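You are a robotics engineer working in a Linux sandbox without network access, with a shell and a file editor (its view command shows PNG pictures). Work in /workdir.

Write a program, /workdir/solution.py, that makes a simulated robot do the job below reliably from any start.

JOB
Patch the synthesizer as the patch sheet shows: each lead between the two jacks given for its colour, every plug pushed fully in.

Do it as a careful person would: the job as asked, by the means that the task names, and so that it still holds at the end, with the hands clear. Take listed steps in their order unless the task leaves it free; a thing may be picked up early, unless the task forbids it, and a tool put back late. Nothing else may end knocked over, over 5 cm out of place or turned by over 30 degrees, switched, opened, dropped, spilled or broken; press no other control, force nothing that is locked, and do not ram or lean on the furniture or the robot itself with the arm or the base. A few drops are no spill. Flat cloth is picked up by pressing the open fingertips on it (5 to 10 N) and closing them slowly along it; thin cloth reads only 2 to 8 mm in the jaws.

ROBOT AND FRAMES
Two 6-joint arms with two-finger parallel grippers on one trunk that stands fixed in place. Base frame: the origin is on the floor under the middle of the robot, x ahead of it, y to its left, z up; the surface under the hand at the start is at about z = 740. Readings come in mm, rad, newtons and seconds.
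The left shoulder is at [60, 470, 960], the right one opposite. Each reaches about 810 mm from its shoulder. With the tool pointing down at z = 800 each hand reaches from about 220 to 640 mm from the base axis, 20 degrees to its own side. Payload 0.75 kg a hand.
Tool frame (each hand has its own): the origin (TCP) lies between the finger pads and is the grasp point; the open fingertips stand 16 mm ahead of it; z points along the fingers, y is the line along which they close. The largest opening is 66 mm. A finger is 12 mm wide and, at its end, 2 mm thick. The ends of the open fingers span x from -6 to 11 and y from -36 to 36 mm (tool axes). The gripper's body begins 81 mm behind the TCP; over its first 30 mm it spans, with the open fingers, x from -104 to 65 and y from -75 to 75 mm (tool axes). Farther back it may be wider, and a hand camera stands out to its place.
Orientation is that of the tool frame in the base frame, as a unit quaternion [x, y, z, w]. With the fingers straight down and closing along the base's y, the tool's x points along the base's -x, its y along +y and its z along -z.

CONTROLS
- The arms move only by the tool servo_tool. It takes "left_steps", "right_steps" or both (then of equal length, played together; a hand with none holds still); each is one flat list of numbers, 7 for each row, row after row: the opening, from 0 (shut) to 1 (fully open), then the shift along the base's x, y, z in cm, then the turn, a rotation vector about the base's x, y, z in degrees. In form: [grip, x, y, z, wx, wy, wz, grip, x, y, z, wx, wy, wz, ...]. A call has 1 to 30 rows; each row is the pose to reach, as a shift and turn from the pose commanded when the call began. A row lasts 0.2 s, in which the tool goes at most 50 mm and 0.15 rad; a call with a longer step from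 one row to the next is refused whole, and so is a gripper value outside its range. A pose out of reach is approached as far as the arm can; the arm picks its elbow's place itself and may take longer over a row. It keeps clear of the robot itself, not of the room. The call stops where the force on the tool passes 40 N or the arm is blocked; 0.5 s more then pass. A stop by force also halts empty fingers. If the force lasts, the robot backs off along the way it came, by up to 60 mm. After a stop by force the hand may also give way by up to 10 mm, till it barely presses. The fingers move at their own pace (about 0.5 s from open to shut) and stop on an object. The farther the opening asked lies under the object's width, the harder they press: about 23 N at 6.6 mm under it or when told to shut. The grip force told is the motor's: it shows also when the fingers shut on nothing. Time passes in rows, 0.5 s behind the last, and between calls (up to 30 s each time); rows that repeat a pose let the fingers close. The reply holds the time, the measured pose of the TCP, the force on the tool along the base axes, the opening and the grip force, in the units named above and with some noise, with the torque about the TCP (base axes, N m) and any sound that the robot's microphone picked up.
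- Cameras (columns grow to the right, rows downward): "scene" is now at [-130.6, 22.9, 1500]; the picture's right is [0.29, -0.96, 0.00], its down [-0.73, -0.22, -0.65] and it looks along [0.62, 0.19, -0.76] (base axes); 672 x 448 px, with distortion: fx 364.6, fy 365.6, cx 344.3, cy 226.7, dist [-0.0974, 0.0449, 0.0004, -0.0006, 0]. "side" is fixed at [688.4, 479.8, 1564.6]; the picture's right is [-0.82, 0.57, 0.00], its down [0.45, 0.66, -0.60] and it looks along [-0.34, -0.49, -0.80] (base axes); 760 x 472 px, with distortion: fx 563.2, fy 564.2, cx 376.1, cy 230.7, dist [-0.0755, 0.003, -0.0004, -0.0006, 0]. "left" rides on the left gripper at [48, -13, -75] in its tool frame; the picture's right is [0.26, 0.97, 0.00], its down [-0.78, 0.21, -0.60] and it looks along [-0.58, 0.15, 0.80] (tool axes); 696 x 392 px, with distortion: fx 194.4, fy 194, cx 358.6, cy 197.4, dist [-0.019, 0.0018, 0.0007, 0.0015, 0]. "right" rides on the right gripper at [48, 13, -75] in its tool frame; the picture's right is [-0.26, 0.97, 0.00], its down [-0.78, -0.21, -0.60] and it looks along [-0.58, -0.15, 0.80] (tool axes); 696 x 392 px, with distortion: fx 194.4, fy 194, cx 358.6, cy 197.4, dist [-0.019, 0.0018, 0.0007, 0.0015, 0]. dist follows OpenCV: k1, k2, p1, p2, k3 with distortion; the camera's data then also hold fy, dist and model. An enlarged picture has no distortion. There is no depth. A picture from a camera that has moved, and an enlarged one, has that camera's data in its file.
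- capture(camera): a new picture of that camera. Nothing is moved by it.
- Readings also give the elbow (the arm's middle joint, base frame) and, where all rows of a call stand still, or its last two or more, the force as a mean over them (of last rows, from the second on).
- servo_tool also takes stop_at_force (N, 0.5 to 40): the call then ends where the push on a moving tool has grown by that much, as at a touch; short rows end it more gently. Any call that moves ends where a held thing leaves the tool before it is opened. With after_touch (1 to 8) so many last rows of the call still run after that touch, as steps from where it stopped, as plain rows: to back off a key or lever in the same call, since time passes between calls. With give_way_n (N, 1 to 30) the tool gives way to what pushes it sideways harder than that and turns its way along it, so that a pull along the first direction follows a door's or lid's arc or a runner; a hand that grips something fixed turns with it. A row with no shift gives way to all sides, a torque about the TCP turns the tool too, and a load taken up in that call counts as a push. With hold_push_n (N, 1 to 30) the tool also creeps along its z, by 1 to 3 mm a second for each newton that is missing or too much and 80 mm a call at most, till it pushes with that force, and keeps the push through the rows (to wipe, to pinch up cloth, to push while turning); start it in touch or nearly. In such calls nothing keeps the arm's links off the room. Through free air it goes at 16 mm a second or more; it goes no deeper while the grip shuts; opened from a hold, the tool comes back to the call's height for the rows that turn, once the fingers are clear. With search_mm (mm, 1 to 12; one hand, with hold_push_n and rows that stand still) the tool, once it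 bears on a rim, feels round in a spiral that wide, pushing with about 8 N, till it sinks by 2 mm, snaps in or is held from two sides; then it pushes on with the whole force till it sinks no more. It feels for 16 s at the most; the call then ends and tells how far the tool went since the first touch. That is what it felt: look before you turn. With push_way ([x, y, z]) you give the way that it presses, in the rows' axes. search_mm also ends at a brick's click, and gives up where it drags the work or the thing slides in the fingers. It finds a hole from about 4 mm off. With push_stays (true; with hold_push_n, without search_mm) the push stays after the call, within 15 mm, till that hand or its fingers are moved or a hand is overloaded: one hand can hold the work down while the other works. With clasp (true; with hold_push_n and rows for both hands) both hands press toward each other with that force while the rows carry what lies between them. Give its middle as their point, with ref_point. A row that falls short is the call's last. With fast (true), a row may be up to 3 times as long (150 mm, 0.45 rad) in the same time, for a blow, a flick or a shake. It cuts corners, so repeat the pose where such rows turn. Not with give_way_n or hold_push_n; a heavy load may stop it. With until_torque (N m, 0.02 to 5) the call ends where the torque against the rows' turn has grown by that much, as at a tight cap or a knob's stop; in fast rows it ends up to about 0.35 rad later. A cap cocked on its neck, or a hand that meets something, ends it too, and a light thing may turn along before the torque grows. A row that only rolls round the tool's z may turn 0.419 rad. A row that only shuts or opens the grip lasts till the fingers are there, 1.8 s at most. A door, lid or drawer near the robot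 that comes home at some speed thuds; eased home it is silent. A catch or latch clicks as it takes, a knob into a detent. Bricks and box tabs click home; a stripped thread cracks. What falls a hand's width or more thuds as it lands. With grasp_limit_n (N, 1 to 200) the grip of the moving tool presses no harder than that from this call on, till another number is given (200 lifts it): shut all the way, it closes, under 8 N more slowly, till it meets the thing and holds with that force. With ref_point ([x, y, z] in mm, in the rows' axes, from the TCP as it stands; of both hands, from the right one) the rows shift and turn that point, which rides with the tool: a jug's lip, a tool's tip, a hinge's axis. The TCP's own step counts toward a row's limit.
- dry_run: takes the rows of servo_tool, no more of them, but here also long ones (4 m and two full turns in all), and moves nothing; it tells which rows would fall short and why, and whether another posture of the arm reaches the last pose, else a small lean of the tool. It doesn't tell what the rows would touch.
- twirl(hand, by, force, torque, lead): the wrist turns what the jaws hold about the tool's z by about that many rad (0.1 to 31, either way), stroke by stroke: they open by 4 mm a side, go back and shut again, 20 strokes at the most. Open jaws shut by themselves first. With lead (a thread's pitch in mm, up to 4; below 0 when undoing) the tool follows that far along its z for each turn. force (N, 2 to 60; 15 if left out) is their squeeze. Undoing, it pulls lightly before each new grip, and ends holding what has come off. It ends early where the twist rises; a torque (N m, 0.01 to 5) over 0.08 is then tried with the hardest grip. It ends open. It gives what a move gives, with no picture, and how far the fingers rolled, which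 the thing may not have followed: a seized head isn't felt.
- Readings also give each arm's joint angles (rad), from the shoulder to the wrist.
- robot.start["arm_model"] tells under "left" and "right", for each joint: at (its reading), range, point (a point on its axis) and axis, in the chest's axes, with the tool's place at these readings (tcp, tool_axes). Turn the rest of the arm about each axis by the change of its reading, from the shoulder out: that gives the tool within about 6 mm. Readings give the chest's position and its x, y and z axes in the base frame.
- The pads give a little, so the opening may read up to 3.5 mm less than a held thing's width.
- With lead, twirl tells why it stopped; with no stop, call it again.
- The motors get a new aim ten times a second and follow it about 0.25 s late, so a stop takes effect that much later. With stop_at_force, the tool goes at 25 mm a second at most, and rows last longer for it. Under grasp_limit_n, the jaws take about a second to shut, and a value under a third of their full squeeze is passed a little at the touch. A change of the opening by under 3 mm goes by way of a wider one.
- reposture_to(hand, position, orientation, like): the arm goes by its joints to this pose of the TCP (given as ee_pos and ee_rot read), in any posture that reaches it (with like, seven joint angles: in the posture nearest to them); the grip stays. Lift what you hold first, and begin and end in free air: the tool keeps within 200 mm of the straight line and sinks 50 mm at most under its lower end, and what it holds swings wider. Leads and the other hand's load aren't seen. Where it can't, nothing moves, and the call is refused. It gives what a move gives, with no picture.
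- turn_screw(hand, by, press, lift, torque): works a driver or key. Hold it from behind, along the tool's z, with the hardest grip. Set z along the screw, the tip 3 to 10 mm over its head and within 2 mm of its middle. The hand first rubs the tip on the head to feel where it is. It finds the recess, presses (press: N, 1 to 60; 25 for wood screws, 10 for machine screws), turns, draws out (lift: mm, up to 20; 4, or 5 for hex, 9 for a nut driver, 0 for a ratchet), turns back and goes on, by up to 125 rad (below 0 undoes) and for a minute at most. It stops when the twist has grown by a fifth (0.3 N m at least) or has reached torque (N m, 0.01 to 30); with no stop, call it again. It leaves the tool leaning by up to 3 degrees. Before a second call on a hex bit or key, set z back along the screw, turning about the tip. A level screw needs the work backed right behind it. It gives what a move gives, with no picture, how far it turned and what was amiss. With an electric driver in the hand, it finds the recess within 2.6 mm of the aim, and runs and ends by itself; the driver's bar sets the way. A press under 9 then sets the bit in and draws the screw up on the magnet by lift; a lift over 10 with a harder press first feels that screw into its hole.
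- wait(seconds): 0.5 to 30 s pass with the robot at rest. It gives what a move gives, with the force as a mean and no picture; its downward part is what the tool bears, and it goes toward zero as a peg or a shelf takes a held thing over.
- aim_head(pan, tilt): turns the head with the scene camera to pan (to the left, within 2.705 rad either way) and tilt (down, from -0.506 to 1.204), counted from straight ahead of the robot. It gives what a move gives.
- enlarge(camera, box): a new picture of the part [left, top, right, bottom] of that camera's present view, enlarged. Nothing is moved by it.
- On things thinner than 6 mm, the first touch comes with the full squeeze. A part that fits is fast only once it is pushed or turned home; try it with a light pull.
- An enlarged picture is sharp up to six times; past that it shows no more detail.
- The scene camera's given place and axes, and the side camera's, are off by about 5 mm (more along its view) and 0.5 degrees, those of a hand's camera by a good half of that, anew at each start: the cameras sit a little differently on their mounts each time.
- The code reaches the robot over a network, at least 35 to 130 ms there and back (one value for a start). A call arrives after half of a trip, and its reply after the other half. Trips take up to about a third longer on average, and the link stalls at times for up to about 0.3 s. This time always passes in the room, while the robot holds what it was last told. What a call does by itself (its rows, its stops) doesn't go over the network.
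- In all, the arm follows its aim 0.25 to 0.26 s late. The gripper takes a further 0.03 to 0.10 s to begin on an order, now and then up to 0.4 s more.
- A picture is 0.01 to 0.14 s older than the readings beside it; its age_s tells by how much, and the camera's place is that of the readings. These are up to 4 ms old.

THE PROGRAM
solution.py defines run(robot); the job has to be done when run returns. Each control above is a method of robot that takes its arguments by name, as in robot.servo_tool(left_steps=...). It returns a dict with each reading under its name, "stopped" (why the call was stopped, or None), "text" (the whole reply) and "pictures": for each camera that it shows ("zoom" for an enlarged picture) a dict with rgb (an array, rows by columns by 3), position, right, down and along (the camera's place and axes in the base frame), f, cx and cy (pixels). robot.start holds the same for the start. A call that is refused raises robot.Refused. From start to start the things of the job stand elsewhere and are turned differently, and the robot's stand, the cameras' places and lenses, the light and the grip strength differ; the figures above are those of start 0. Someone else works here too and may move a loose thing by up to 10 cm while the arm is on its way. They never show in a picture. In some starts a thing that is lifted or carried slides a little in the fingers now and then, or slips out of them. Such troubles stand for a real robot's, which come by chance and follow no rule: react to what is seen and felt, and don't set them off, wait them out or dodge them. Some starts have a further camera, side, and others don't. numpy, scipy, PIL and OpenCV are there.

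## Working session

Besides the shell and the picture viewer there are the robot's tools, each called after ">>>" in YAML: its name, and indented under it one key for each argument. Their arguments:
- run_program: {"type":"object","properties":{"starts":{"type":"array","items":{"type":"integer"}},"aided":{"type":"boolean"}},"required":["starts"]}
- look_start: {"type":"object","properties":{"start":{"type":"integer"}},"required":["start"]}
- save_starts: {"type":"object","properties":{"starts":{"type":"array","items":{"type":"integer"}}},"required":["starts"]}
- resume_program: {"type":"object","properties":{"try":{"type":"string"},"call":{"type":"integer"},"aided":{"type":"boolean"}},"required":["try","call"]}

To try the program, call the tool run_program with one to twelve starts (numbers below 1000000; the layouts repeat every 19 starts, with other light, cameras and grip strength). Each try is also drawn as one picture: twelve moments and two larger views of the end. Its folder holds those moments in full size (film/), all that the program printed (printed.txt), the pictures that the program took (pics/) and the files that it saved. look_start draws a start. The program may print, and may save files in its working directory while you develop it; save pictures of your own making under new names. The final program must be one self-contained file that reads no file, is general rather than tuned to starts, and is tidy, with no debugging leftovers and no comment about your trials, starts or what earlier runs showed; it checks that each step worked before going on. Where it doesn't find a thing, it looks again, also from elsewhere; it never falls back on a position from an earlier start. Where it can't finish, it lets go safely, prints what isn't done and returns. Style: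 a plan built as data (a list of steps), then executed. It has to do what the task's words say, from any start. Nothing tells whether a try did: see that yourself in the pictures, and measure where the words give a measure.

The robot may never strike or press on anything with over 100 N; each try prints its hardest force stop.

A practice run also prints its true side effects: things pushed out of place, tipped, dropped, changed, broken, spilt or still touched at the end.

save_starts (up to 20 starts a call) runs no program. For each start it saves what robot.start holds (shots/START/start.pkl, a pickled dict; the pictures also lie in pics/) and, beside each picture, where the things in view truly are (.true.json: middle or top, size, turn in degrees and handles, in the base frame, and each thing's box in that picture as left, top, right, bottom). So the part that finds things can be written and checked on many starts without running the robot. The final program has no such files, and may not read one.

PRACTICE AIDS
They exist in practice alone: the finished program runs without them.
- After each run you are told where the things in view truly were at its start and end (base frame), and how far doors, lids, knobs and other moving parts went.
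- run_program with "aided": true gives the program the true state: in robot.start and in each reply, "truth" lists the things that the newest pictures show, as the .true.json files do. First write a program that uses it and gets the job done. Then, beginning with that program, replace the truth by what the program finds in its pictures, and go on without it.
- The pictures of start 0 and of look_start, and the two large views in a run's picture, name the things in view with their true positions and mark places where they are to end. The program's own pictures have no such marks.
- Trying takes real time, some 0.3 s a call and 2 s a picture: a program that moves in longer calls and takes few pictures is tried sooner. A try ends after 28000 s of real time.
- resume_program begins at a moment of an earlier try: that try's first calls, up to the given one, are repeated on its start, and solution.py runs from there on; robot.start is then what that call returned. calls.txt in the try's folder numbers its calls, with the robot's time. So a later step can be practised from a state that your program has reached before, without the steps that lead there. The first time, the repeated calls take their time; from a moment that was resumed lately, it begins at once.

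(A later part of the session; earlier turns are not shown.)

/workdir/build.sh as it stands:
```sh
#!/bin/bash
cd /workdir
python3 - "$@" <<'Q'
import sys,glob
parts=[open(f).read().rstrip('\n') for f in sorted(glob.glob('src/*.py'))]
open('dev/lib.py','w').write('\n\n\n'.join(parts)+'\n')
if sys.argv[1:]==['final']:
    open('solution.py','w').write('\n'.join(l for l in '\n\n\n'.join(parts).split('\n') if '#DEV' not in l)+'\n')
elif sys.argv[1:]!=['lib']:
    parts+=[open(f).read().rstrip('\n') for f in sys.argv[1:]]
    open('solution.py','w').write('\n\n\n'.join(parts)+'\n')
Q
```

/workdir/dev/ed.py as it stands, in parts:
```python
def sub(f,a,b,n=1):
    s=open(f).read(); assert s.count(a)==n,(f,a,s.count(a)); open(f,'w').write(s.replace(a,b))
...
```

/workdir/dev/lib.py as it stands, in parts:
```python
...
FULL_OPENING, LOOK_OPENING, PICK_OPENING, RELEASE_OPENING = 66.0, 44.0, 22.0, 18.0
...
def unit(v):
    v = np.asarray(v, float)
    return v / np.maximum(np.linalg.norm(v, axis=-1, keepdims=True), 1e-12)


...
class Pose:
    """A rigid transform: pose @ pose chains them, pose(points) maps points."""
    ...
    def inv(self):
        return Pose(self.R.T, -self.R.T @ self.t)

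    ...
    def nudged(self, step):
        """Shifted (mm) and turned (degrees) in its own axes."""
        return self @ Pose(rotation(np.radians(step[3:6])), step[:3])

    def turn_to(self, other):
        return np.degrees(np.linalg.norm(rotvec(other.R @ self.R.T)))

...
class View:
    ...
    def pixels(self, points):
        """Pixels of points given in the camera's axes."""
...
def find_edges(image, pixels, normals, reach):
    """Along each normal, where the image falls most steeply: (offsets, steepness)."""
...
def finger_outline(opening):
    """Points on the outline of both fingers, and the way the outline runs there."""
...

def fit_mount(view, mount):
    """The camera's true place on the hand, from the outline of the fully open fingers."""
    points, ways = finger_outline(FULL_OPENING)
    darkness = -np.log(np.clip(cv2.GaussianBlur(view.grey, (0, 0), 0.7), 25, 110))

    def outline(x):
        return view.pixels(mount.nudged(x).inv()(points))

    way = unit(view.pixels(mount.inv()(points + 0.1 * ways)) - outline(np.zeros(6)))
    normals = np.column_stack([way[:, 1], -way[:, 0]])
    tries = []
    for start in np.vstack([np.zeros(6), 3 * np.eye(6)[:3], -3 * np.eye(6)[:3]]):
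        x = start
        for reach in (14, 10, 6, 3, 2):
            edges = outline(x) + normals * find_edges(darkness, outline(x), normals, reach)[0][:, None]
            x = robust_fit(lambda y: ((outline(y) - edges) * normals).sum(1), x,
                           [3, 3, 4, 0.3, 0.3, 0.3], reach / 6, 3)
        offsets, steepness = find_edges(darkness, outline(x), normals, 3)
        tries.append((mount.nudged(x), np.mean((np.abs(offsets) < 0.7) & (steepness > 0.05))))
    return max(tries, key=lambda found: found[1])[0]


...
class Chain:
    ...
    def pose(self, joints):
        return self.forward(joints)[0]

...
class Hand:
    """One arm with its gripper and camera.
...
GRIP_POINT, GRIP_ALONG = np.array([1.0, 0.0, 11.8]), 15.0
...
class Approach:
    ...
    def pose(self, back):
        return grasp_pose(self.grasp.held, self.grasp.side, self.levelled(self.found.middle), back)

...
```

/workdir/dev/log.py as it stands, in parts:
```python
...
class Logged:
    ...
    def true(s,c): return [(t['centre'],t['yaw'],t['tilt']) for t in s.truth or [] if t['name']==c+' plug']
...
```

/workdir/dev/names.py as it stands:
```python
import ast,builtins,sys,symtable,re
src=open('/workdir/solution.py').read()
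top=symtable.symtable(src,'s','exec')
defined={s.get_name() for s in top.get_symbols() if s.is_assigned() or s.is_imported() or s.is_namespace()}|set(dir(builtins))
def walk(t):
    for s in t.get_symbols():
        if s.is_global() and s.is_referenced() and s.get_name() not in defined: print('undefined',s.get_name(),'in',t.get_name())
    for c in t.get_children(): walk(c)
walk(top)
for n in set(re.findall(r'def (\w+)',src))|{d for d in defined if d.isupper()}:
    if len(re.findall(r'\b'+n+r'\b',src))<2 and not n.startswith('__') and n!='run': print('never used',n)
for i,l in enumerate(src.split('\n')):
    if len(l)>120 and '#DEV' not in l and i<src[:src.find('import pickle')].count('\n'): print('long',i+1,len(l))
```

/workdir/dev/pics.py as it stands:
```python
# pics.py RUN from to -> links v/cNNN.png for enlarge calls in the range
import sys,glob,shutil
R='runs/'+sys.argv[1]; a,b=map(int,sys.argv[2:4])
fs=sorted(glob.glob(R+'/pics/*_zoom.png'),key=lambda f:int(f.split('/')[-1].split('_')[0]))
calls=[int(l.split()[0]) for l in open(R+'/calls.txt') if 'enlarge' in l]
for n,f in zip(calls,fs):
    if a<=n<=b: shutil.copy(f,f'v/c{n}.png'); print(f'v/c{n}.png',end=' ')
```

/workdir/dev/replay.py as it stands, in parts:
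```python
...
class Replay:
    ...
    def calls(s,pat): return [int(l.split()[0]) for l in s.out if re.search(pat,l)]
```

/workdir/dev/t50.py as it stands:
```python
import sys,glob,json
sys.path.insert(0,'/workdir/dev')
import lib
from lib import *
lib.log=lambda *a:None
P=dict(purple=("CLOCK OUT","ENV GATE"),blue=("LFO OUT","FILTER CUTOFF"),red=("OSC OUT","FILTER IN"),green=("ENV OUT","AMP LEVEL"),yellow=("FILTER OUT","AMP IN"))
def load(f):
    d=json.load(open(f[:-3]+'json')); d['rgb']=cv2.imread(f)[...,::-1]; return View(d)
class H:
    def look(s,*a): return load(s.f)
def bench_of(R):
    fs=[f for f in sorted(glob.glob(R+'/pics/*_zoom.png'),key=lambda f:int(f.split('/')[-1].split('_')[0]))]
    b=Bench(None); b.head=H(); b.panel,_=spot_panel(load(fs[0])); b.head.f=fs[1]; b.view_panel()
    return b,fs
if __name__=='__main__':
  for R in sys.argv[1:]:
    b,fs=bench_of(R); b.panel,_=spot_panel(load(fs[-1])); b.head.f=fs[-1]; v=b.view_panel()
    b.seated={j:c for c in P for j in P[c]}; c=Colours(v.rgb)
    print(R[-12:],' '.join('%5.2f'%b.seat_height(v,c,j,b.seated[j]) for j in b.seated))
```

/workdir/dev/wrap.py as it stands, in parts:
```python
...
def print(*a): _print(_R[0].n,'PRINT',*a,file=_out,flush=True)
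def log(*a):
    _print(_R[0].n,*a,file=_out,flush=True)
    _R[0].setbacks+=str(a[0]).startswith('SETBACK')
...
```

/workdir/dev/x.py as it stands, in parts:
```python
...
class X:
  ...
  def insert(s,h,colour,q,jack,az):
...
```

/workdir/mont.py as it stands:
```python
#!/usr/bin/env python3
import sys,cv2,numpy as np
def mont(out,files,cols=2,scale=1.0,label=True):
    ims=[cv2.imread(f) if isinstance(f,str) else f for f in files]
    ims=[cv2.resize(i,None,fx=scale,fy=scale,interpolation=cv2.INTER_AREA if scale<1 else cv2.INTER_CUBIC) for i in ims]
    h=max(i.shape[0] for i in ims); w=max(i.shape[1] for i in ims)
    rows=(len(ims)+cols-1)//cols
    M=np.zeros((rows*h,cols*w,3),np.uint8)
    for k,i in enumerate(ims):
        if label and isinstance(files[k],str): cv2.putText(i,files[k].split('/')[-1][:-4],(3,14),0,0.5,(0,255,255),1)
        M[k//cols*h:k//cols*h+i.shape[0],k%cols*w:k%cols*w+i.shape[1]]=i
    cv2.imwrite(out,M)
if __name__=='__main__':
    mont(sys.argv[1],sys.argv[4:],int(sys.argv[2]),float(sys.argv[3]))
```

```bash
cd /workdir && ./build.sh lib && cat > dev/t80.py <<'E'
import sys,pickle,glob
sys.path.insert(0,'dev')
import lib
from lib import *
np.set_printoptions(precision=1,suppress=True)
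class Rb: pass
def score(h):
    view=h.lens; points, ways = finger_outline(FULL_OPENING)
    darkness = -np.log(np.clip(cv2.GaussianBlur(view.grey, (0, 0), 0.7), 25, 110))
    o=view.pixels(h.mount.inv()(points)); way=unit(view.pixels(h.mount.inv()(points+0.1*ways))-o); normals=np.column_stack([way[:,1],-way[:,0]])
    off,st=find_edges(darkness,o,normals,3); good=(np.abs(off)<0.7)&(st>0.05)
    return o,good,[round(float(g.mean()),1) for g in np.split(good,[30,60,66,96,126])]
if __name__=='__main__':
  rows=[]
  for f in ['runs/076_start355/start.pkl']+sorted(glob.glob('shots/*/start.pkl')):
    r=Rb(); r.start=pickle.load(open(f,'rb'))
    for n in ('left','right'):
        h=Hand(r,n); given=h.pose.inv()@h.lens.pose; o,good,parts=score(h)
        d=h.mount.t-given.t; rows.append((f,n,d,round(given.turn_to(h.mount),2),round(good.mean(),2),parts))
        if '355' in f:
            im=cv2.resize(h.lens.rgb.astype(np.uint8),None,fx=4,fy=4,interpolation=cv2.INTER_CUBIC)
            for p,g in zip(o,good): cv2.circle(im,tuple(int(v) for v in (p+0.5)*4),2,(0,255,0) if g else (255,0,0),-1)
            x0,y0=(o.min(0)*4-60).astype(int).clip(0); x1,y1=(o.max(0)*4+60).astype(int)
            cv2.imwrite(f'v/mount_{n}.png',im[y0:y1,x0:x1,::-1])
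  for row in rows[:2]: print(*row)
  D=np.array([r[2] for r in rows]); print(len(rows),'mean',D.mean(0),'sd',D.std(0),'min',D.min(0),'max',D.max(0))
  for row in sorted(rows,key=lambda r:r[4])[:8]: print(*row)
E
python3 dev/t80.py; python3 mont.py v/mount.png 1 1 v/mount_left.png v/mount_right.png
```

```text
runs/076_start355/start.pkl left [-2.9  2.6 -6.3] 1.23 0.7 [1.0, 1.0, 0.8, 0.9, 0.0, 0.0]
runs/076_start355/start.pkl right [1.3 0.4 4.8] 0.34 0.89 [0.6, 1.0, 0.8, 1.0, 1.0, 1.0]
106 mean [-0.   0.3 -0. ] sd [2.3 2.2 2.8] min [-6.1 -5.3 -8.1] max [6.  5.7 7.4]
runs/076_start355/start.pkl left [-2.9  2.6 -6.3] 1.23 0.7 [1.0, 1.0, 0.8, 0.9, 0.0, 0.0]
shots/0/start.pkl left [-3.5  1.2  7.4] 0.08 0.78 [1.0, 1.0, 1.0, 0.3, 0.9, 0.2]
shots/7/start.pkl left [ 3.3  0.8 -1. ] 0.31 0.79 [0.8, 1.0, 1.0, 0.4, 1.0, 0.2]
shots/0/start.pkl right [ 1.6 -0.  -0.2] 0.3 0.8 [0.5, 1.0, 0.2, 1.0, 1.0, 0.3]
shots/19/start.pkl left [0.5 2.9 0.9] 0.18 0.81 [1.0, 1.0, 1.0, 0.4, 0.9, 0.3]
shots/327/start.pkl left [-2.1  0.   0.7] 0.56 0.81 [1.0, 0.9, 1.0, 0.5, 0.9, 0.2]
shots/25/start.pkl left [ 4.3  3.7 -3.1] 0.31 0.82 [0.9, 1.0, 1.0, 0.5, 0.9, 0.3]
shots/118/start.pkl left [ 2.8 -2.9 -2.2] 0.33 0.83 [1.0, 1.0, 1.0, 0.5, 0.9, 0.0]
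```

View /workdir/v/mount.png

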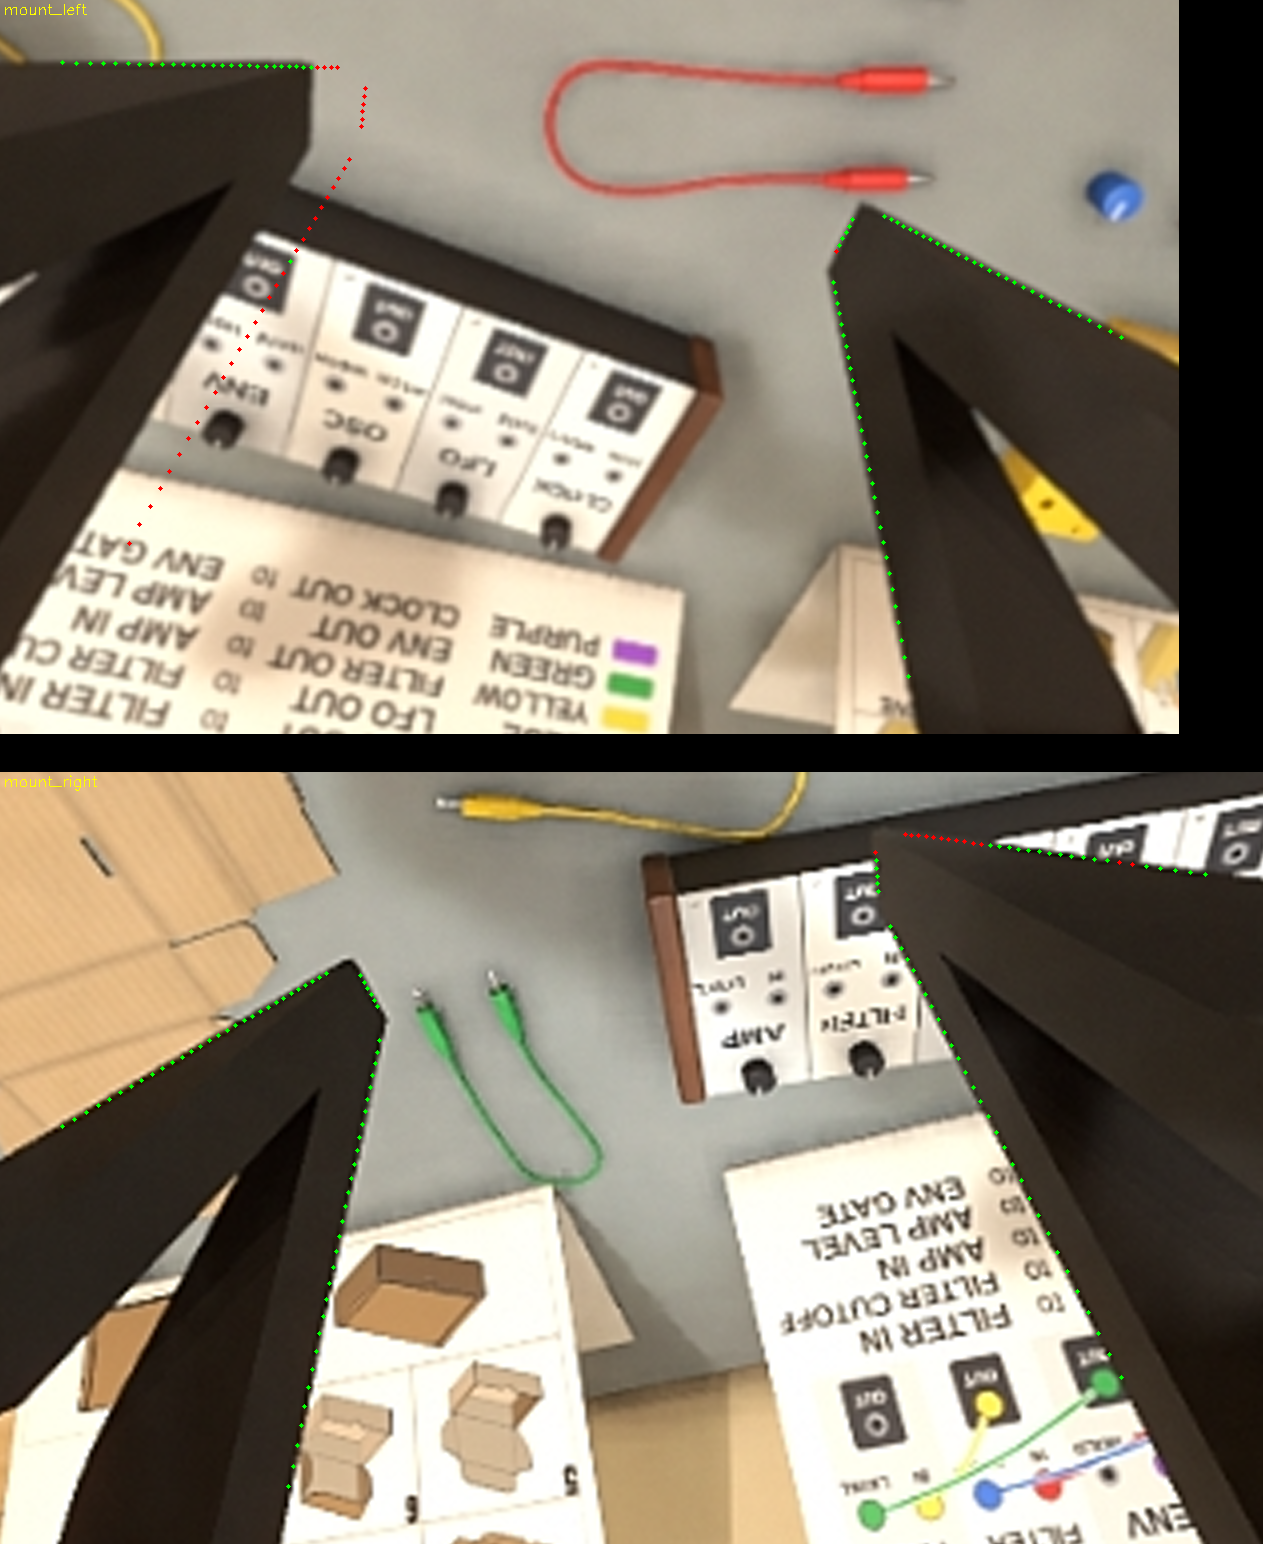

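```bash
cd /workdir && ls runs/075_start355/pics | head -5; nproc; cat > dev/t81.py <<'E'
import sys,pickle,glob,time,inspect
sys.path.insert(0,'dev')
import lib
from lib import *
from multiprocessing import Pool
cv2.setNumThreads(1)
np.set_printoptions(precision=1,suppress=True)
class Rb: pass
src=inspect.getsource(lib.fit_mount)
old="np.vstack([np.zeros(6), 3 * np.eye(6)[:3], -3 * np.eye(6)[:3]])"
def variant(s):
    g=dict(lib.__dict__); exec(src.replace(old,s),g); return g['fit_mount']
V={'old':variant(old),'g4':variant("np.array([[*t,0,0,0.] for t in product((0,-4,4),repeat=3)])"),'g6':variant("np.array([[*t,0,0,0.] for t in product((0,-6,6),repeat=3)])")}
def job(a):
    f,n=a; r=Rb(); r.start=pickle.load(open(f,'rb')); h=Hand(r,n); given=h.pose.inv()@h.lens.pose
    t=time.process_time(); true=V['g4'](h.lens,given); t=time.process_time()-t
    rng=np.random.default_rng(hash(f+n)%9999); out={k:[] for k in V}
    def err(m): return np.linalg.norm(m(true.inv()(GRIP_POINT))-GRIP_POINT)
    for i in range(3):
        g=Pose(given.R,true.t+1.5*rng.normal(0,[2.3,2.2,2.8]))
        for k in V: out[k].append(err(V[k](h.lens,g)))
    return f,n,err(h.mount),true.t-given.t,t,out
if __name__=='__main__':
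    fs=['runs/076_start355/start.pkl']+sorted(glob.glob('shots/*/start.pkl'))
    R=Pool().map(job,[(f,n) for f in fs for n in ('left','right')])
    print('cpu',np.mean([r[4] for r in R]))
    for r in R:
        if r[2]>0.4: print(r[:4])
    for k in V:
        e=np.array([r[5][k] for r in R]).ravel(); print(k,len(e),'>1:',(e>1).sum(),'>2:',(e>2).sum(),'max',e.max().round(1),'median',np.median(e).round(2))
E
OMP_NUM_THREADS=1 OPENBLAS_NUM_THREADS=1 timeout 500 python3 dev/t81.py
```

```text
000_left.json
000_left.png
000_right.json
000_right.png
000_scene.json
2
cpu 0.18707198400943467
('runs/076_start355/start.pkl', 'left', np.float64(10.224743871256495), array([-5.2,  6.2,  3.1]))
old 318 >1: 9 >2: 8 max 22.1 median 0.01
g4 318 >1: 4 >2: 4 max 9.9 median 0.01
g6 318 >1: 4 >2: 4 max 7.5 median 0.01
```

```bash
cd /workdir && cat runs/075_start355/pics/000_left.json | head -c 700; echo; grep -n "def load" -A8 dev/t50.py; cat > dev/t82.py <<'E'
from t81 import *
from t50 import load
from t80 import score
V['g5']=variant("np.array([[*t,0,0,0.] for t in product((0,-4,4,-8,8),repeat=3)])"); del V['g6']
r=Rb(); r.start=pickle.load(open('runs/076_start355/start.pkl','rb'))
G={n:(lambda h:h.pose.inv()@h.lens.pose)(Hand(r,n)) for n in ('left','right')}
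def job2(a):
    f,n=a; v=load(f+f'/pics/000_{n}.png'); given=G[n]
    t=time.process_time(); true=V['g5'](v,given); t=time.process_time()-t
    def err(m): return np.linalg.norm(m(true.inv()(GRIP_POINT))-GRIP_POINT)
    h=Rb(); h.lens,h.mount=v,true; _,good,parts=score(h)
    rng=np.random.default_rng(hash(f+n)%9999); g=Pose(given.R,true.t+1.5*rng.normal(0,[2.3,2.2,2.8]))
    return f,n,round(err(V['old'](v,given)),1),round(err(V['g4'](v,given)),1),round(err(V['g5'](v,g)),1),(true.t-given.t).round(1),round(given.turn_to(true),2),round(good.mean(),2),parts,round(t,1)
if __name__=='__main__':
    fs={d.split('start')[1]:d for d in sorted(glob.glob('runs/0[3-7]*_start*')) if len(open(d+'/calls.txt').readlines())>400 and glob.glob(d+'/pics/000_left.png') and not glob.glob(d+'/out.txt')}
    R=Pool().map(job2,[(f,n) for f in fs.values() for n in ('left','right')]); print(len(R))
    for r in R:
        if max(r[2:5])>0.8 or r[7]<0.78: print(*r)
E
cd dev && cd .. && OMP_NUM_THREADS=1 OPENBLAS_NUM_THREADS=1 timeout 560 python3 dev/t82.py
```

```text
{"position": [304.8, 25.4, 1077.6], "right": [-0.2551, 0.9668, 0.0147], "down": [0.7824, 0.1975, 0.5906], "along": [0.5681, 0.1622, -0.8068], "f": 194.4, "cx": 358.6, "cy": 197.4, "fy": 194.0, "dist": [-0.019, 0.0018, 0.0007, 0.0015, 0], "model": "radial", "age_s": 0.046}
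7:def load(f):
8-    d=json.load(open(f[:-3]+'json')); d['rgb']=cv2.imread(f)[...,::-1]; return View(d)
9-class H:
10-    def look(s,*a): return load(s.f)
11-def bench_of(R):
12-    fs=[f for f in sorted(glob.glob(R+'/pics/*_zoom.png'),key=lambda f:int(f.split('/')[-1].split('_')[0]))]
13-    b=Bench(None); b.head=H(); b.panel,_=spot_panel(load(fs[0])); b.head.f=fs[1]; b.view_panel()
14-    return b,fs
15-if __name__=='__main__':
236
runs/034_start118 left 6.9 6.9 0.0 [2.2 5.2 3.3] 1.67 0.85 [1.0, 1.0, 0.7, 0.7, 0.9, 0.0] 0.8
runs/034_start137 left 6.8 6.8 0.0 [-0.1  4.8  8.3] 1.63 0.88 [1.0, 1.0, 1.0, 0.7, 0.9, 0.0] 0.8
runs/061_start301 left 0.0 0.0 0.0 [ 5.  -0.2 -1.9] 0.09 0.77 [0.8, 1.0, 1.0, 0.4, 0.9, 0.2] 0.9
runs/061_start304 left 0.0 0.0 0.0 [ 2.  -1.7 -1.6] 0.4 0.77 [1.0, 1.0, 1.0, 0.3, 0.9, 0.2] 0.9
runs/061_start304 right 7.2 7.2 0.1 [-0.4 -3.9  3.3] 1.13 0.83 [0.7, 0.9, 0.0, 1.0, 1.0, 0.0] 0.9
runs/064_start313 left 6.2 6.2 0.0 [ 3.1  3.5 -0.9] 1.08 0.83 [0.9, 1.0, 1.0, 0.6, 0.9, 0.0] 0.9
runs/074_start345 left 7.6 7.6 0.1 [-4.7  6.4  7.6] 1.08 0.84 [0.9, 1.0, 0.3, 0.7, 1.0, 0.0] 0.9
runs/074_start351 left 0.0 0.0 7.6 [-0.2  2.2 -2.2] 0.23 0.81 [0.9, 1.0, 1.0, 0.5, 1.0, 0.0] 0.9
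runs/075_start355 left 10.2 0.0 0.0 [-5.2  6.2  3.1] 0.57 0.92 [1.0, 1.0, 1.0, 0.9, 0.8, 1.0] 0.9
runs/075_start366 left 6.8 6.9 0.0 [1.9 4.2 2.9] 1.56 0.83 [1.0, 1.0, 1.0, 0.5, 0.9, 0.0] 0.9
```

```bash
cd /workdir && python3 - <<'E'
import sys; sys.path.insert(0,'dev')
from ed import *
f='src/25_fingers.py'
sub(f,'''    """The camera's true place on the hand, from the outline of the fully open fingers."""
''','''    """The camera's true place on the hand, from the outline of the fully open fingers.

    A fit that has to turn the camera much has taken an edge in the background for a finger's.
    """
''')
sub(f,'''    for start in np.vstack([np.zeros(6), 3 * np.eye(6)[:3], -3 * np.eye(6)[:3]]):
        x = start
''','''    for shift in product((0, -4, 4, -8, 8), repeat=3):
        x = np.array([*shift, 0, 0, 0], float)
''')
sub(f,'''        tries.append((mount.nudged(x), np.mean((np.abs(offsets) < 0.7) & (steepness > 0.05))))
''','''        share = np.mean((np.abs(offsets) < 0.7) & (steepness > 0.05))
        tries.append((mount.nudged(x), share - 0.15 * x[3:] @ x[3:]))
''')
E
grep -n "def nudged" -A4 src/10_geometry.py; ./build.sh lib; cat > dev/t83.py <<'E'
import sys,pickle,glob,time
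sys.path.insert(0,'dev')
import lib
from lib import *
from multiprocessing import Pool
from t50 import load
from t80 import score,Rb
cv2.setNumThreads(1)
g=dict(lib.__dict__); exec(open('src_074/25_fingers.py').read(),g); old=g['fit_mount']
r=Rb(); r.start=pickle.load(open('runs/076_start355/start.pkl','rb'))
G={n:(lambda h:h.pose.inv()@h.lens.pose)(Hand(r,n)) for n in ('left','right')}
def job2(a):
    f,n=a; v=load(f+f'/pics/000_{n}.png'); given=G[n]
    true=fit_mount(v,given)
    def err(m): return round(np.linalg.norm(m(true.inv()(GRIP_POINT))-GRIP_POINT),1)
    h=Rb(); h.lens,h.mount=v,true; _,good,parts=score(h)
    rng=np.random.default_rng(hash(f+n)%9999); g=Pose(given.R,true.t+1.5*rng.normal(0,[2.3,2.2,2.8]))
    return f,n,err(old(v,given)),err(fit_mount(v,g)),(true.t-given.t).round(1),round(given.turn_to(true),2),round(good.mean(),2),parts
if __name__=='__main__':
    fs={d.split('start')[1]:d for d in sorted(glob.glob('runs/0[3-7]*_start*')) if len(open(d+'/calls.txt').readlines())>400 and glob.glob(d+'/pics/000_left.png') and not glob.glob(d+'/out.txt')}
    fs.update({d.split('/')[1]:d for d in glob.glob('shots/*')})
    R=Pool().map(job2,[(f,n) for f in fs.values() for n in ('left','right')]); print(len(R),'max turn',max(r[5] for r in R),'median change',np.median([r[2] for r in R]))
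    for r in R:
        if max(r[2:4])>0.6 or r[6]<0.75 or r[5]>0.7: print(*r)
E
OMP_NUM_THREADS=1 OPENBLAS_NUM_THREADS=1 timeout 570 python3 dev/t83.py
```

```text
53:    def nudged(self, step):
54-        """Shifted (mm) and turned (degrees) in its own axes."""
55-        return self @ Pose(rotation(np.radians(step[3:6])), step[:3])
56-
57-    def turn_to(self, other):
multiprocessing.pool.RemoteTraceback: 
"""
Traceback (most recent call last):
  File "/workdir/dev/t83.py", line 13, in job2
    f,n=a; v=load(f+f'/pics/000_{n}.png'); given=G[n]
             ~~~~^^^^^^^^^^^^^^^^^^^^^^^^
  File "/workdir/dev/t50.py", line 8, in load
    d=json.load(open(f[:-3]+'json')); d['rgb']=cv2.imread(f)[...,::-1]; return View(d)
                ~~~~^^^^^^^^^^^^^^^
FileNotFoundError: [Errno 2] No such file or directory: 'shots/45/pics/000_left.json'
"""

The above exception was the direct cause of the following exception:

Traceback (most recent call last):
  File "/workdir/dev/t83.py", line 22, in <module>
    R=Pool().map(job2,[(f,n) for f in fs.values() for n in ('left','right')]); print(len(R),'max turn',max(r[5] for r in R),'median change',np.median([r[2] for r in R]))
FileNotFoundError: [Errno 2] No such file or directory: 'shots/45/pics/000_left.json'
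```

```bash
cd /workdir && sed -i "s|for d in glob.glob('shots/\*')})|for d in glob.glob('shots/*') if glob.glob(d+'/pics/000_left.json') and glob.glob(d+'/pics/000_right.json')})|" dev/t83.py && (OMP_NUM_THREADS=1 OPENBLAS_NUM_THREADS=1 nohup python3 dev/t83.py > /tmp/t83.txt 2>&1 &) ; grep -n reposture runs/075_start355/calls.txt runs/075_start357/calls.txt; sed -n 544,627p runs/075_start355/calls.txt | awk '{printf "%s:%s%s ",$1,$2,substr($4,1,1)}'; echo; sed -n 189,306p runs/075_start357/calls.txt | awk '{printf "%s:%s%s ",$1,$2,substr($4,1,1)}'; cat src/70_insert.py
```

```text
runs/075_start355/calls.txt:2:2 4.3 s reposture_to
runs/075_start355/calls.txt:4:4 7.3 s reposture_to
runs/075_start355/calls.txt:425:425 618.8 s reposture_to
runs/075_start355/calls.txt:626:626 915.2 s reposture_to
runs/075_start357/calls.txt:2:2 4.1 s reposture_to
runs/075_start357/calls.txt:4:4 6.4 s reposture_to
runs/075_start357/calls.txt:305:305 432.8 s reposture_to
544:796.5e 545:798.5e 546:799.3e 547:800.6e 548:806.4s 549:806.4e 550:808.5s 551:808.6e 552:810.8s 553:810.9e 554:812.4s 555:813.8s 556:815.4s 557:815.5e 558:818.9s 559:819.0e 560:824.9s 561:824.9e 562:826.4s 563:827.4s 564:828.6s 565:829.5s 566:830.7s 567:831.7s 568:832.7s 569:833.7s 570:834.6s 571:835.6s 572:836.6s 573:837.6s 574:838.5s 575:839.5s 576:840.5s 577:841.5s 578:842.4s 579:843.4s 580:844.6s 581:846.0s 582:851.8s 583:855.0s 584:855.0e 585:856.7s 586:857.7s 587:858.7s 588:859.7s 589:860.6s 590:861.6s 591:862.6s 592:863.8s 593:864.7s 594:865.7s 595:866.7s 596:867.7s 597:868.6s 598:870.2s 599:875.7s 600:878.1s 601:878.2e 602:879.8s 603:880.8s 604:881.8s 605:883.0s 606:883.9s 607:884.9s 608:885.9s 609:886.9s 610:887.8s 611:888.8s 612:890.0s 613:891.6s 614:895.4s 615:897.8s 616:902.2s 617:904.4s 618:905.6s 619:906.8s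 620:907.8s 621:908.7s 622:909.7s 623:910.7s 624:911.7s 625:914.4s 626:915.2r 627:915.3e 
189:281.5e 190:283.1e 191:283.9e 192:291.4s 193:291.4e 194:293.4s 195:293.5e 196:295.6s 197:295.7e 198:297.2s 199:298.6s 200:300.2s 201:300.2e 202:306.5s 203:312.5s 204:312.5e 205:313.3e 206:315.0e 207:321.4s 208:321.4e 209:323.0s 210:323.9s 211:324.9s 212:325.8s 213:327.0s 214:327.9s 215:328.9s 216:329.8s 217:330.8s 218:332.1s 219:333.3s 220:334.4s 221:335.4s 222:336.3s 223:337.3s 224:338.2s 225:339.4s 226:340.3s 227:341.3s 228:342.4s 229:343.4s 230:344.6s 231:345.8s 232:346.9s 233:347.8s 234:348.8s 235:349.7s 236:350.7s 237:351.6s 238:352.6s 239:353.7s 240:355.0s 241:356.0s 242:357.1s 243:358.3s 244:359.2s 245:360.1s 246:361.1s 247:362.1s 248:363.0s 249:363.9s 250:364.9s 251:365.8s 252:366.8s 253:367.9s 254:373.5s 255:376.7s 256:376.7e 257:378.4s 258:379.4s 259:380.3s 260:381.2s 261:382.2s 262:383.1s 263:384.1s 264:385.1s 265:386.0s 266:386.9s 267:387.9s 268:389.2s 269:390.2s 270:391.3s 271:392.3s 272:393.4s 273:394.4s 274:395.4s 275:396.3s 276:397.2s 277:398.4s 278:399.3s 279:400.5s 280:401.6s 281:402.6s 282:403.5s 283:404.5s 284:405.4s 285:406.4s 286:407.3s 287:408.3s 288:409.2s 289:410.4s 290:411.3s 291:412.5s 292:413.4s 293:414.6s 294:415.6s 295:416.5s 296:417.5s 297:418.4s 298:419.4s 299:420.3s 300:421.3s 301:422.4s 302:426.1s 303:427.4s 304:432.0s 305:432.8r 306:432.8e # ---------------------------------------------------------------- plugging in

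# The strokes with which the tip feels for the hole: from and to, the way the hand faces, and how far aside.
STROKES = [(0.5, 4.5, 0.0), (-3.5, 1.5, 0.0), (-2.0, 4.0, 1.1), (-2.0, 4.0, -1.1)]

# How the jack is swept clear of cables after each failed push: degrees from the way the hand faces, and how far.
SWEEPS = [(180, 46), (0, 36), (180, 66), (135, 51), (-135, 51), (180, 66)]


class Insertion:
    """Brings a held plug into a jack. Places are in the jack's axes: x the way the hand faces, z up."""

    def __init__(self, hand, bench, colour, jack, held, facing):
        self.hand, self.bench, self.colour, self.jack, self.held = hand, bench, colour, jack, held
        self.on_panel = jack_axes(jack, facing)
        self.frame = bench.panel @ self.on_panel

    def pose(self, tip):
        return self.frame @ upright(self.held, np.array(tip, float))

    def tip(self):
        return self.frame.inv()(self.hand.pose(self.held.tip))

    def check_grip(self, sight=None):
        self.held = check_held(self.hand, self.colour, self.held, sight)
        if not fit_for_plugging(self.held, 23):
            raise Setback(f"the {self.colour} plug turned in the fingers")

    def sight(self, rough, zoom=2.0):
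        """Sees the plug and the panel in one picture, which ties the jack to the arm's readings."""
        hand = self.hand
        sight = Sight(hand, self.colour, self.held.at(np.clip(USUAL_TILT - tilt_of(self.held), 0, PIN)), zoom)
        self.check_grip(sight)
        guess = self.on_panel @ self.frame.inv() @ hand.pose
        tool = hand.over_panel(sight.view, self.bench.picture, guess, rough)
        before = self.tip() #DEV
        if tool is None or np.linalg.norm(tool.t - guess.t) > 30:
            log(' lost', tool and tool.t - guess.t) #DEV
            return False
        self.frame = hand.pose @ tool.inv() @ self.on_panel
        log(' tip', before, '->', self.tip(), truth(self.colour)) #DEV
        return True

    def find_jack(self):
        for aside, zoom in ((0, 2.0), (0, 1.3), (12, 1.3), (-12, 1.3)):
            if aside:
                self.hand.move(self.pose(HOVER + [0, aside, 8]))
            if self.sight(rough=True, zoom=zoom):
                return
        raise Setback("the hand's camera does not find the panel")

    def line_up(self):
        """Brings the tip close over the jack; higher where the camera would else graze the panel."""
        for _ in range(3):
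            over = (7 + 1.7 * max(22 - tilt_of(self.held), 0)) * UP
            self.hand.move(self.pose(over))
            if self.sight(rough=False) and np.linalg.norm(self.tip() - over) < 4:
                return
        raise Setback(f"the {self.colour} plug does not come to rest over its jack")

    def press(self, tip, force):
        self.hand.press(self.pose(tip), self.held.tip, -force * self.frame.R[:, 2])
        log('  press', np.array(tip), force, '->', self.tip(), self.hand.force, self.hand.heard) #DEV
        if not self.hand.holds_plug():
            raise Setback(f"the {self.colour} plug slipped out of the fingers")

    def sinks(self):
        """Whether the pin goes on down where it is."""
        tip = self.tip()
        self.press([*tip[:2], -8], 2)
        return self.tip()[2] < max(min(tip[2] - 1.2, -3), -5)

    def stroke(self, start, end, aside):
        """Sets the tip on the panel and slides it forward. Returns whether it dropped into the jack."""
        place = np.array([start, aside])
        for height in (3.0, 2.0):
            self.hand.move(self.pose([*place, height]))
            log('  lower', self.tip(), self.hand.force) #DEV
        self.press([*(1.5 * place - 0.5 * self.tip()[:2]), -2], 0.5)
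        level, stride = 0.0, 1.5
        for _ in range(9):
            tip = self.tip()
            if tip[2] < level - 1.1:
                if self.sinks():
                    return True
                level = self.tip()[2]
            if tip[0] > end or stride > 4:
                break
            level = min(max(level, tip[2]), 0.6)
            self.press([tip[0] + stride, 1.5 * aside - 0.5 * tip[1], min(tip[2], level) - 0.2], 2.5)
            stride = 1.5 if self.tip()[0] > tip[0] + 0.5 else stride + 1
        return False

    def push(self):
        """Pushes harder and harder till the plug snaps. Returns whether it is home.

        One that snaps only under a hard push, and short of its depth, bears on a cable.
        """
        hand = self.hand
        middle = self.tip()[:2]
        for force in (7, 12, 16, 20, 24, 28):
            self.press([*middle, np.clip(self.tip()[2] - 2, -PIN - 1, -8)], force)
            if "snap" in hand.heard or self.tip()[2] > -4 or np.linalg.norm(self.tip()[:2] - middle) > 3:
                break
        home = "snap" in hand.heard and (force < 20 or self.tip()[2] < 0.3 - PIN)
        log('PINCHED') if "snap" in hand.heard and not home else None #DEV
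        if home:
            self.press([*middle, self.tip()[2] - 1], 10)
        hand.press(hand.pose, self.held.tip, -UP)
        return home

    def press_home(self):
        """A leaning plug bears on its edge: the fingers open to let it straighten, then press it once more."""
        hand = self.hand
        log('  home0', self.tip(), hand.force) #DEV
        hand.set_grip(RELEASE_OPENING)
        hand.set_grip(0)
        log('  home1', self.tip(), hand.force, hand.opening) #DEV
        if hand.holds_plug():
            hand.press(hand.pose.shifted(-UP), self.held.tip, -15 * UP)
            log('  home2', self.tip(), hand.force) #DEV
            hand.press(hand.pose, self.held.tip, -UP)

    def sweep(self, angle, length):
        """Draws the pin across the jack, as far as the hand has room, to take cables from under the plug."""
        poses = map(self.pose, np.outer(np.arange(-14, length + 1, 5), heading(np.radians(angle))))
        poses = [pose for pose in poses if awkwardness(self.hand, self.bench, [pose], RELEASE_OPENING) < np.inf]
        if poses:
            self.hand.move(poses[0].shifted(10 * UP), poses[0], poses[-1], poses[-1].shifted(9 * UP))
            log('  sweep', angle, len(poses), self.tip(), self.hand.force) #DEV

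    def run(self):
        misses = 0
        self.find_jack()
        for sweep in SWEEPS:
            self.line_up()
            self.hand.heard = ""
            sunk = any(self.stroke(*stroke) for stroke in STROKES)
            if sunk and self.push():
                self.press_home()
                return
            self.hand.lift(10 - self.tip()[2])
            misses += not sunk
            if misses == 2:
                break
            self.sweep(*sweep)
        raise Setback(f"the {self.colour} plug does not go into its jack")
```

```bash
cd /workdir && python3 mont.py v/m355b.png 4 0.62 $(python3 dev/pics.py 075_start355 559 629) $(python3 dev/pics.py 075_start357 204 308)
```

```text
(no output)
```

View /workdir/v/m355b.png

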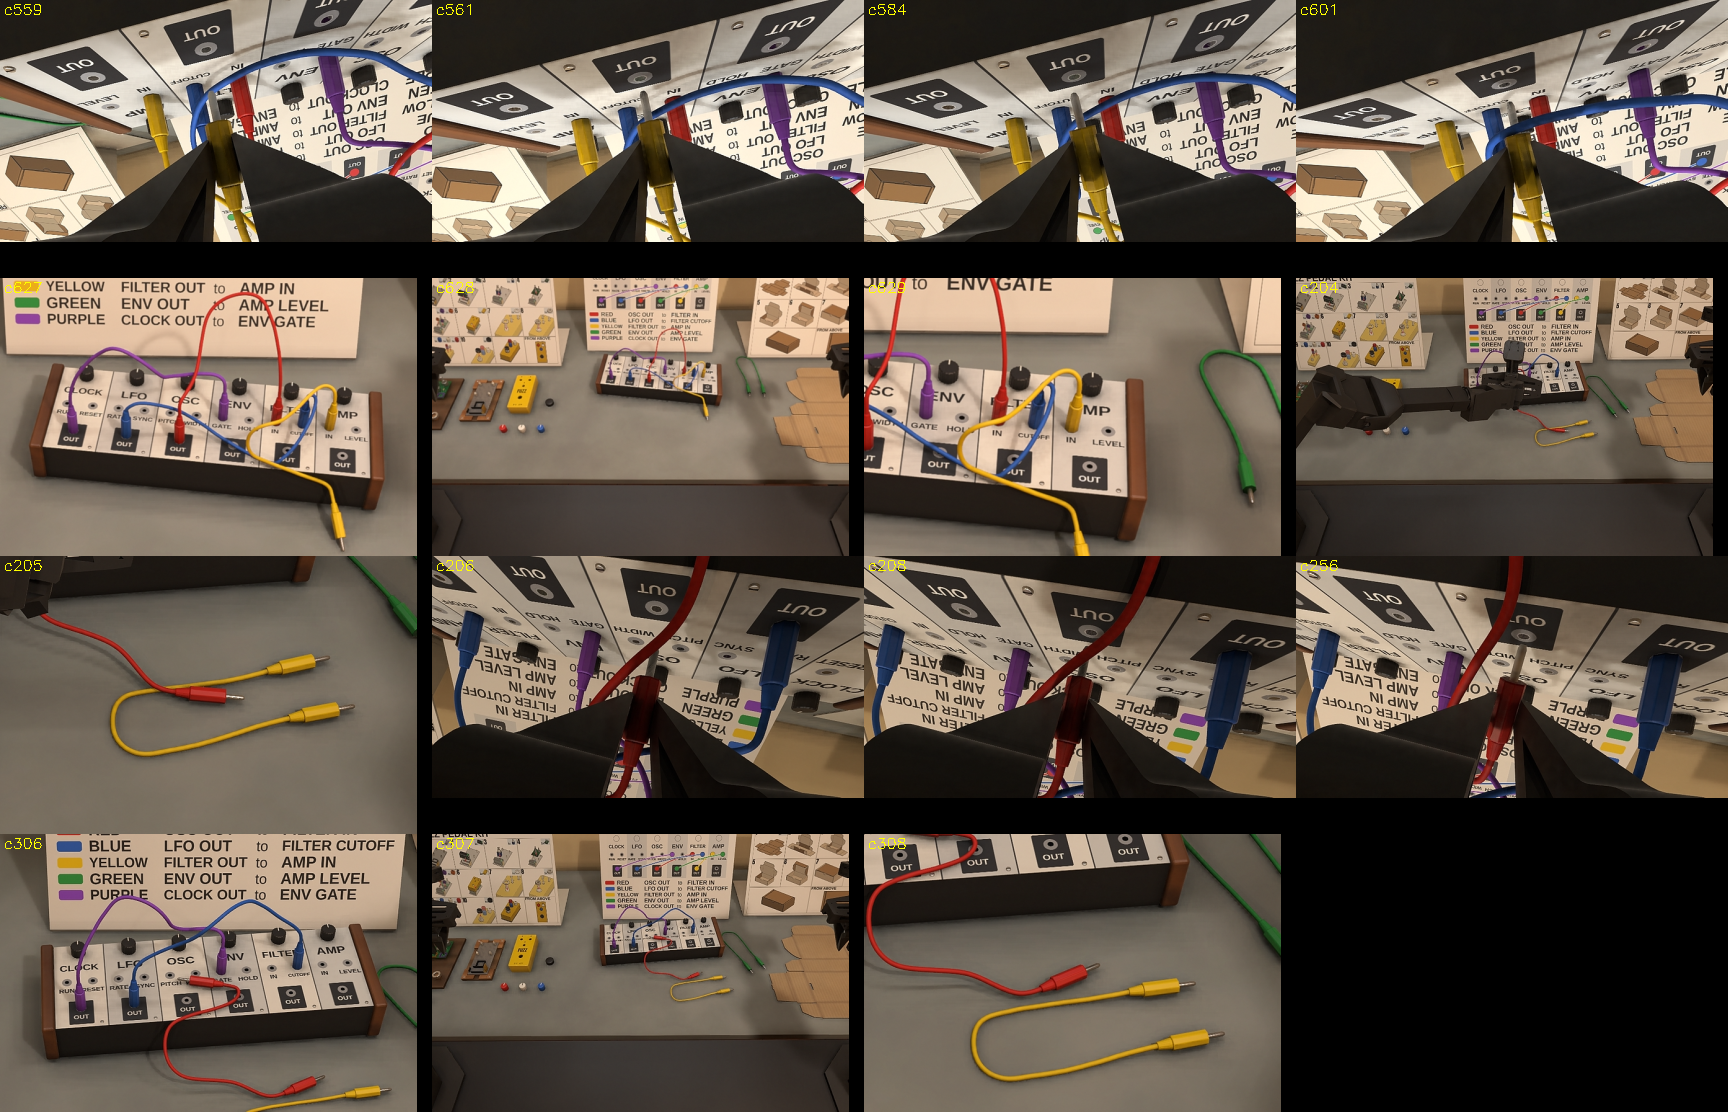

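```bash
cd /workdir && for i in $(seq 1 55); do pgrep -f dev/t83.py >/dev/null || break; [ -s /tmp/t83.txt ] && break; sleep 10; done; sleep 1; cat /tmp/t83.txt
```

```text
316 max turn 0.79 median change 0.0
runs/052_start232 left 0.1 0.0 [ 0.3  1.4 -1.1] 0.77 0.83 [1.0, 1.0, 1.0, 0.5, 0.9, 0.3]
runs/074_start344 left 0.0 0.0 [ 1.9  1.4 -0.9] 0.79 0.95 [1.0, 1.0, 1.0, 0.9, 1.0, 0.7]
runs/075_start355 left 10.2 0.0 [-5.2  6.2  3.1] 0.57 0.92 [1.0, 1.0, 1.0, 0.9, 0.8, 1.0]
runs/075_start357 right 0.0 0.0 [-2.9 -2.9  3.5] 0.71 0.83 [0.4, 0.9, 1.0, 1.0, 1.0, 1.0]
shots/8 left 0.0 0.0 [ 4.8  3.6 -4. ] 0.72 0.83 [1.0, 1.0, 1.0, 0.5, 0.9, 0.0]
shots/15 left 0.0 0.0 [1.8 3.8 6.2] 0.74 0.95 [1.0, 1.0, 1.0, 1.0, 0.8, 1.0]
```

```bash
cd /workdir && ./build.sh final && python3 dev/names.py; awk 'length>120' solution.py; wc -l solution.py; grep -n -i -E "truth|DEV|snapshot|[^_a-z]open\(|trial|earlier|pickle|imwrite" solution.py; head -22 solution.py; cp -r src src_077 && cp solution.py src_077/solution_final.txt; md5sum solution.py
```

```text
2030 solution.py
"""Patches the synthesizer as its patch sheet shows. Lengths are in mm."""

from collections import namedtuple
from itertools import cycle, product

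import cv2
import numpy as np
from scipy import ndimage
from scipy.spatial.transform import Rotation

PIXEL_MIDDLE = 0.5
TABLE_Z = 740.0
TABLE_MIDDLE = np.array([420.0, 0.0, TABLE_Z])

# The leads' colours: their hue, how far it may stray, and their least saturation.
HUES = {"red": (2, 14, 0.45), "yellow": (48, 14, 0.45), "green": (122, 50, 0.28), "blue": (220, 26, 0.3),
        "purple": (280, 35, 0.3)}

# A plug, along its axis from the shoulder that meets the panel.
PIN, BODY, TAIL = 14.0, 26.0, 10.0
PIN_RADIUS, BODY_RADIUS, TAIL_RADII, CABLE_RADIUS = 1.75, 5.5, (4.5, 2.8), 1.9
PLUG_HALF = 5.1
61edf6f50fc94a87bc753b6096080409  solution.py
```

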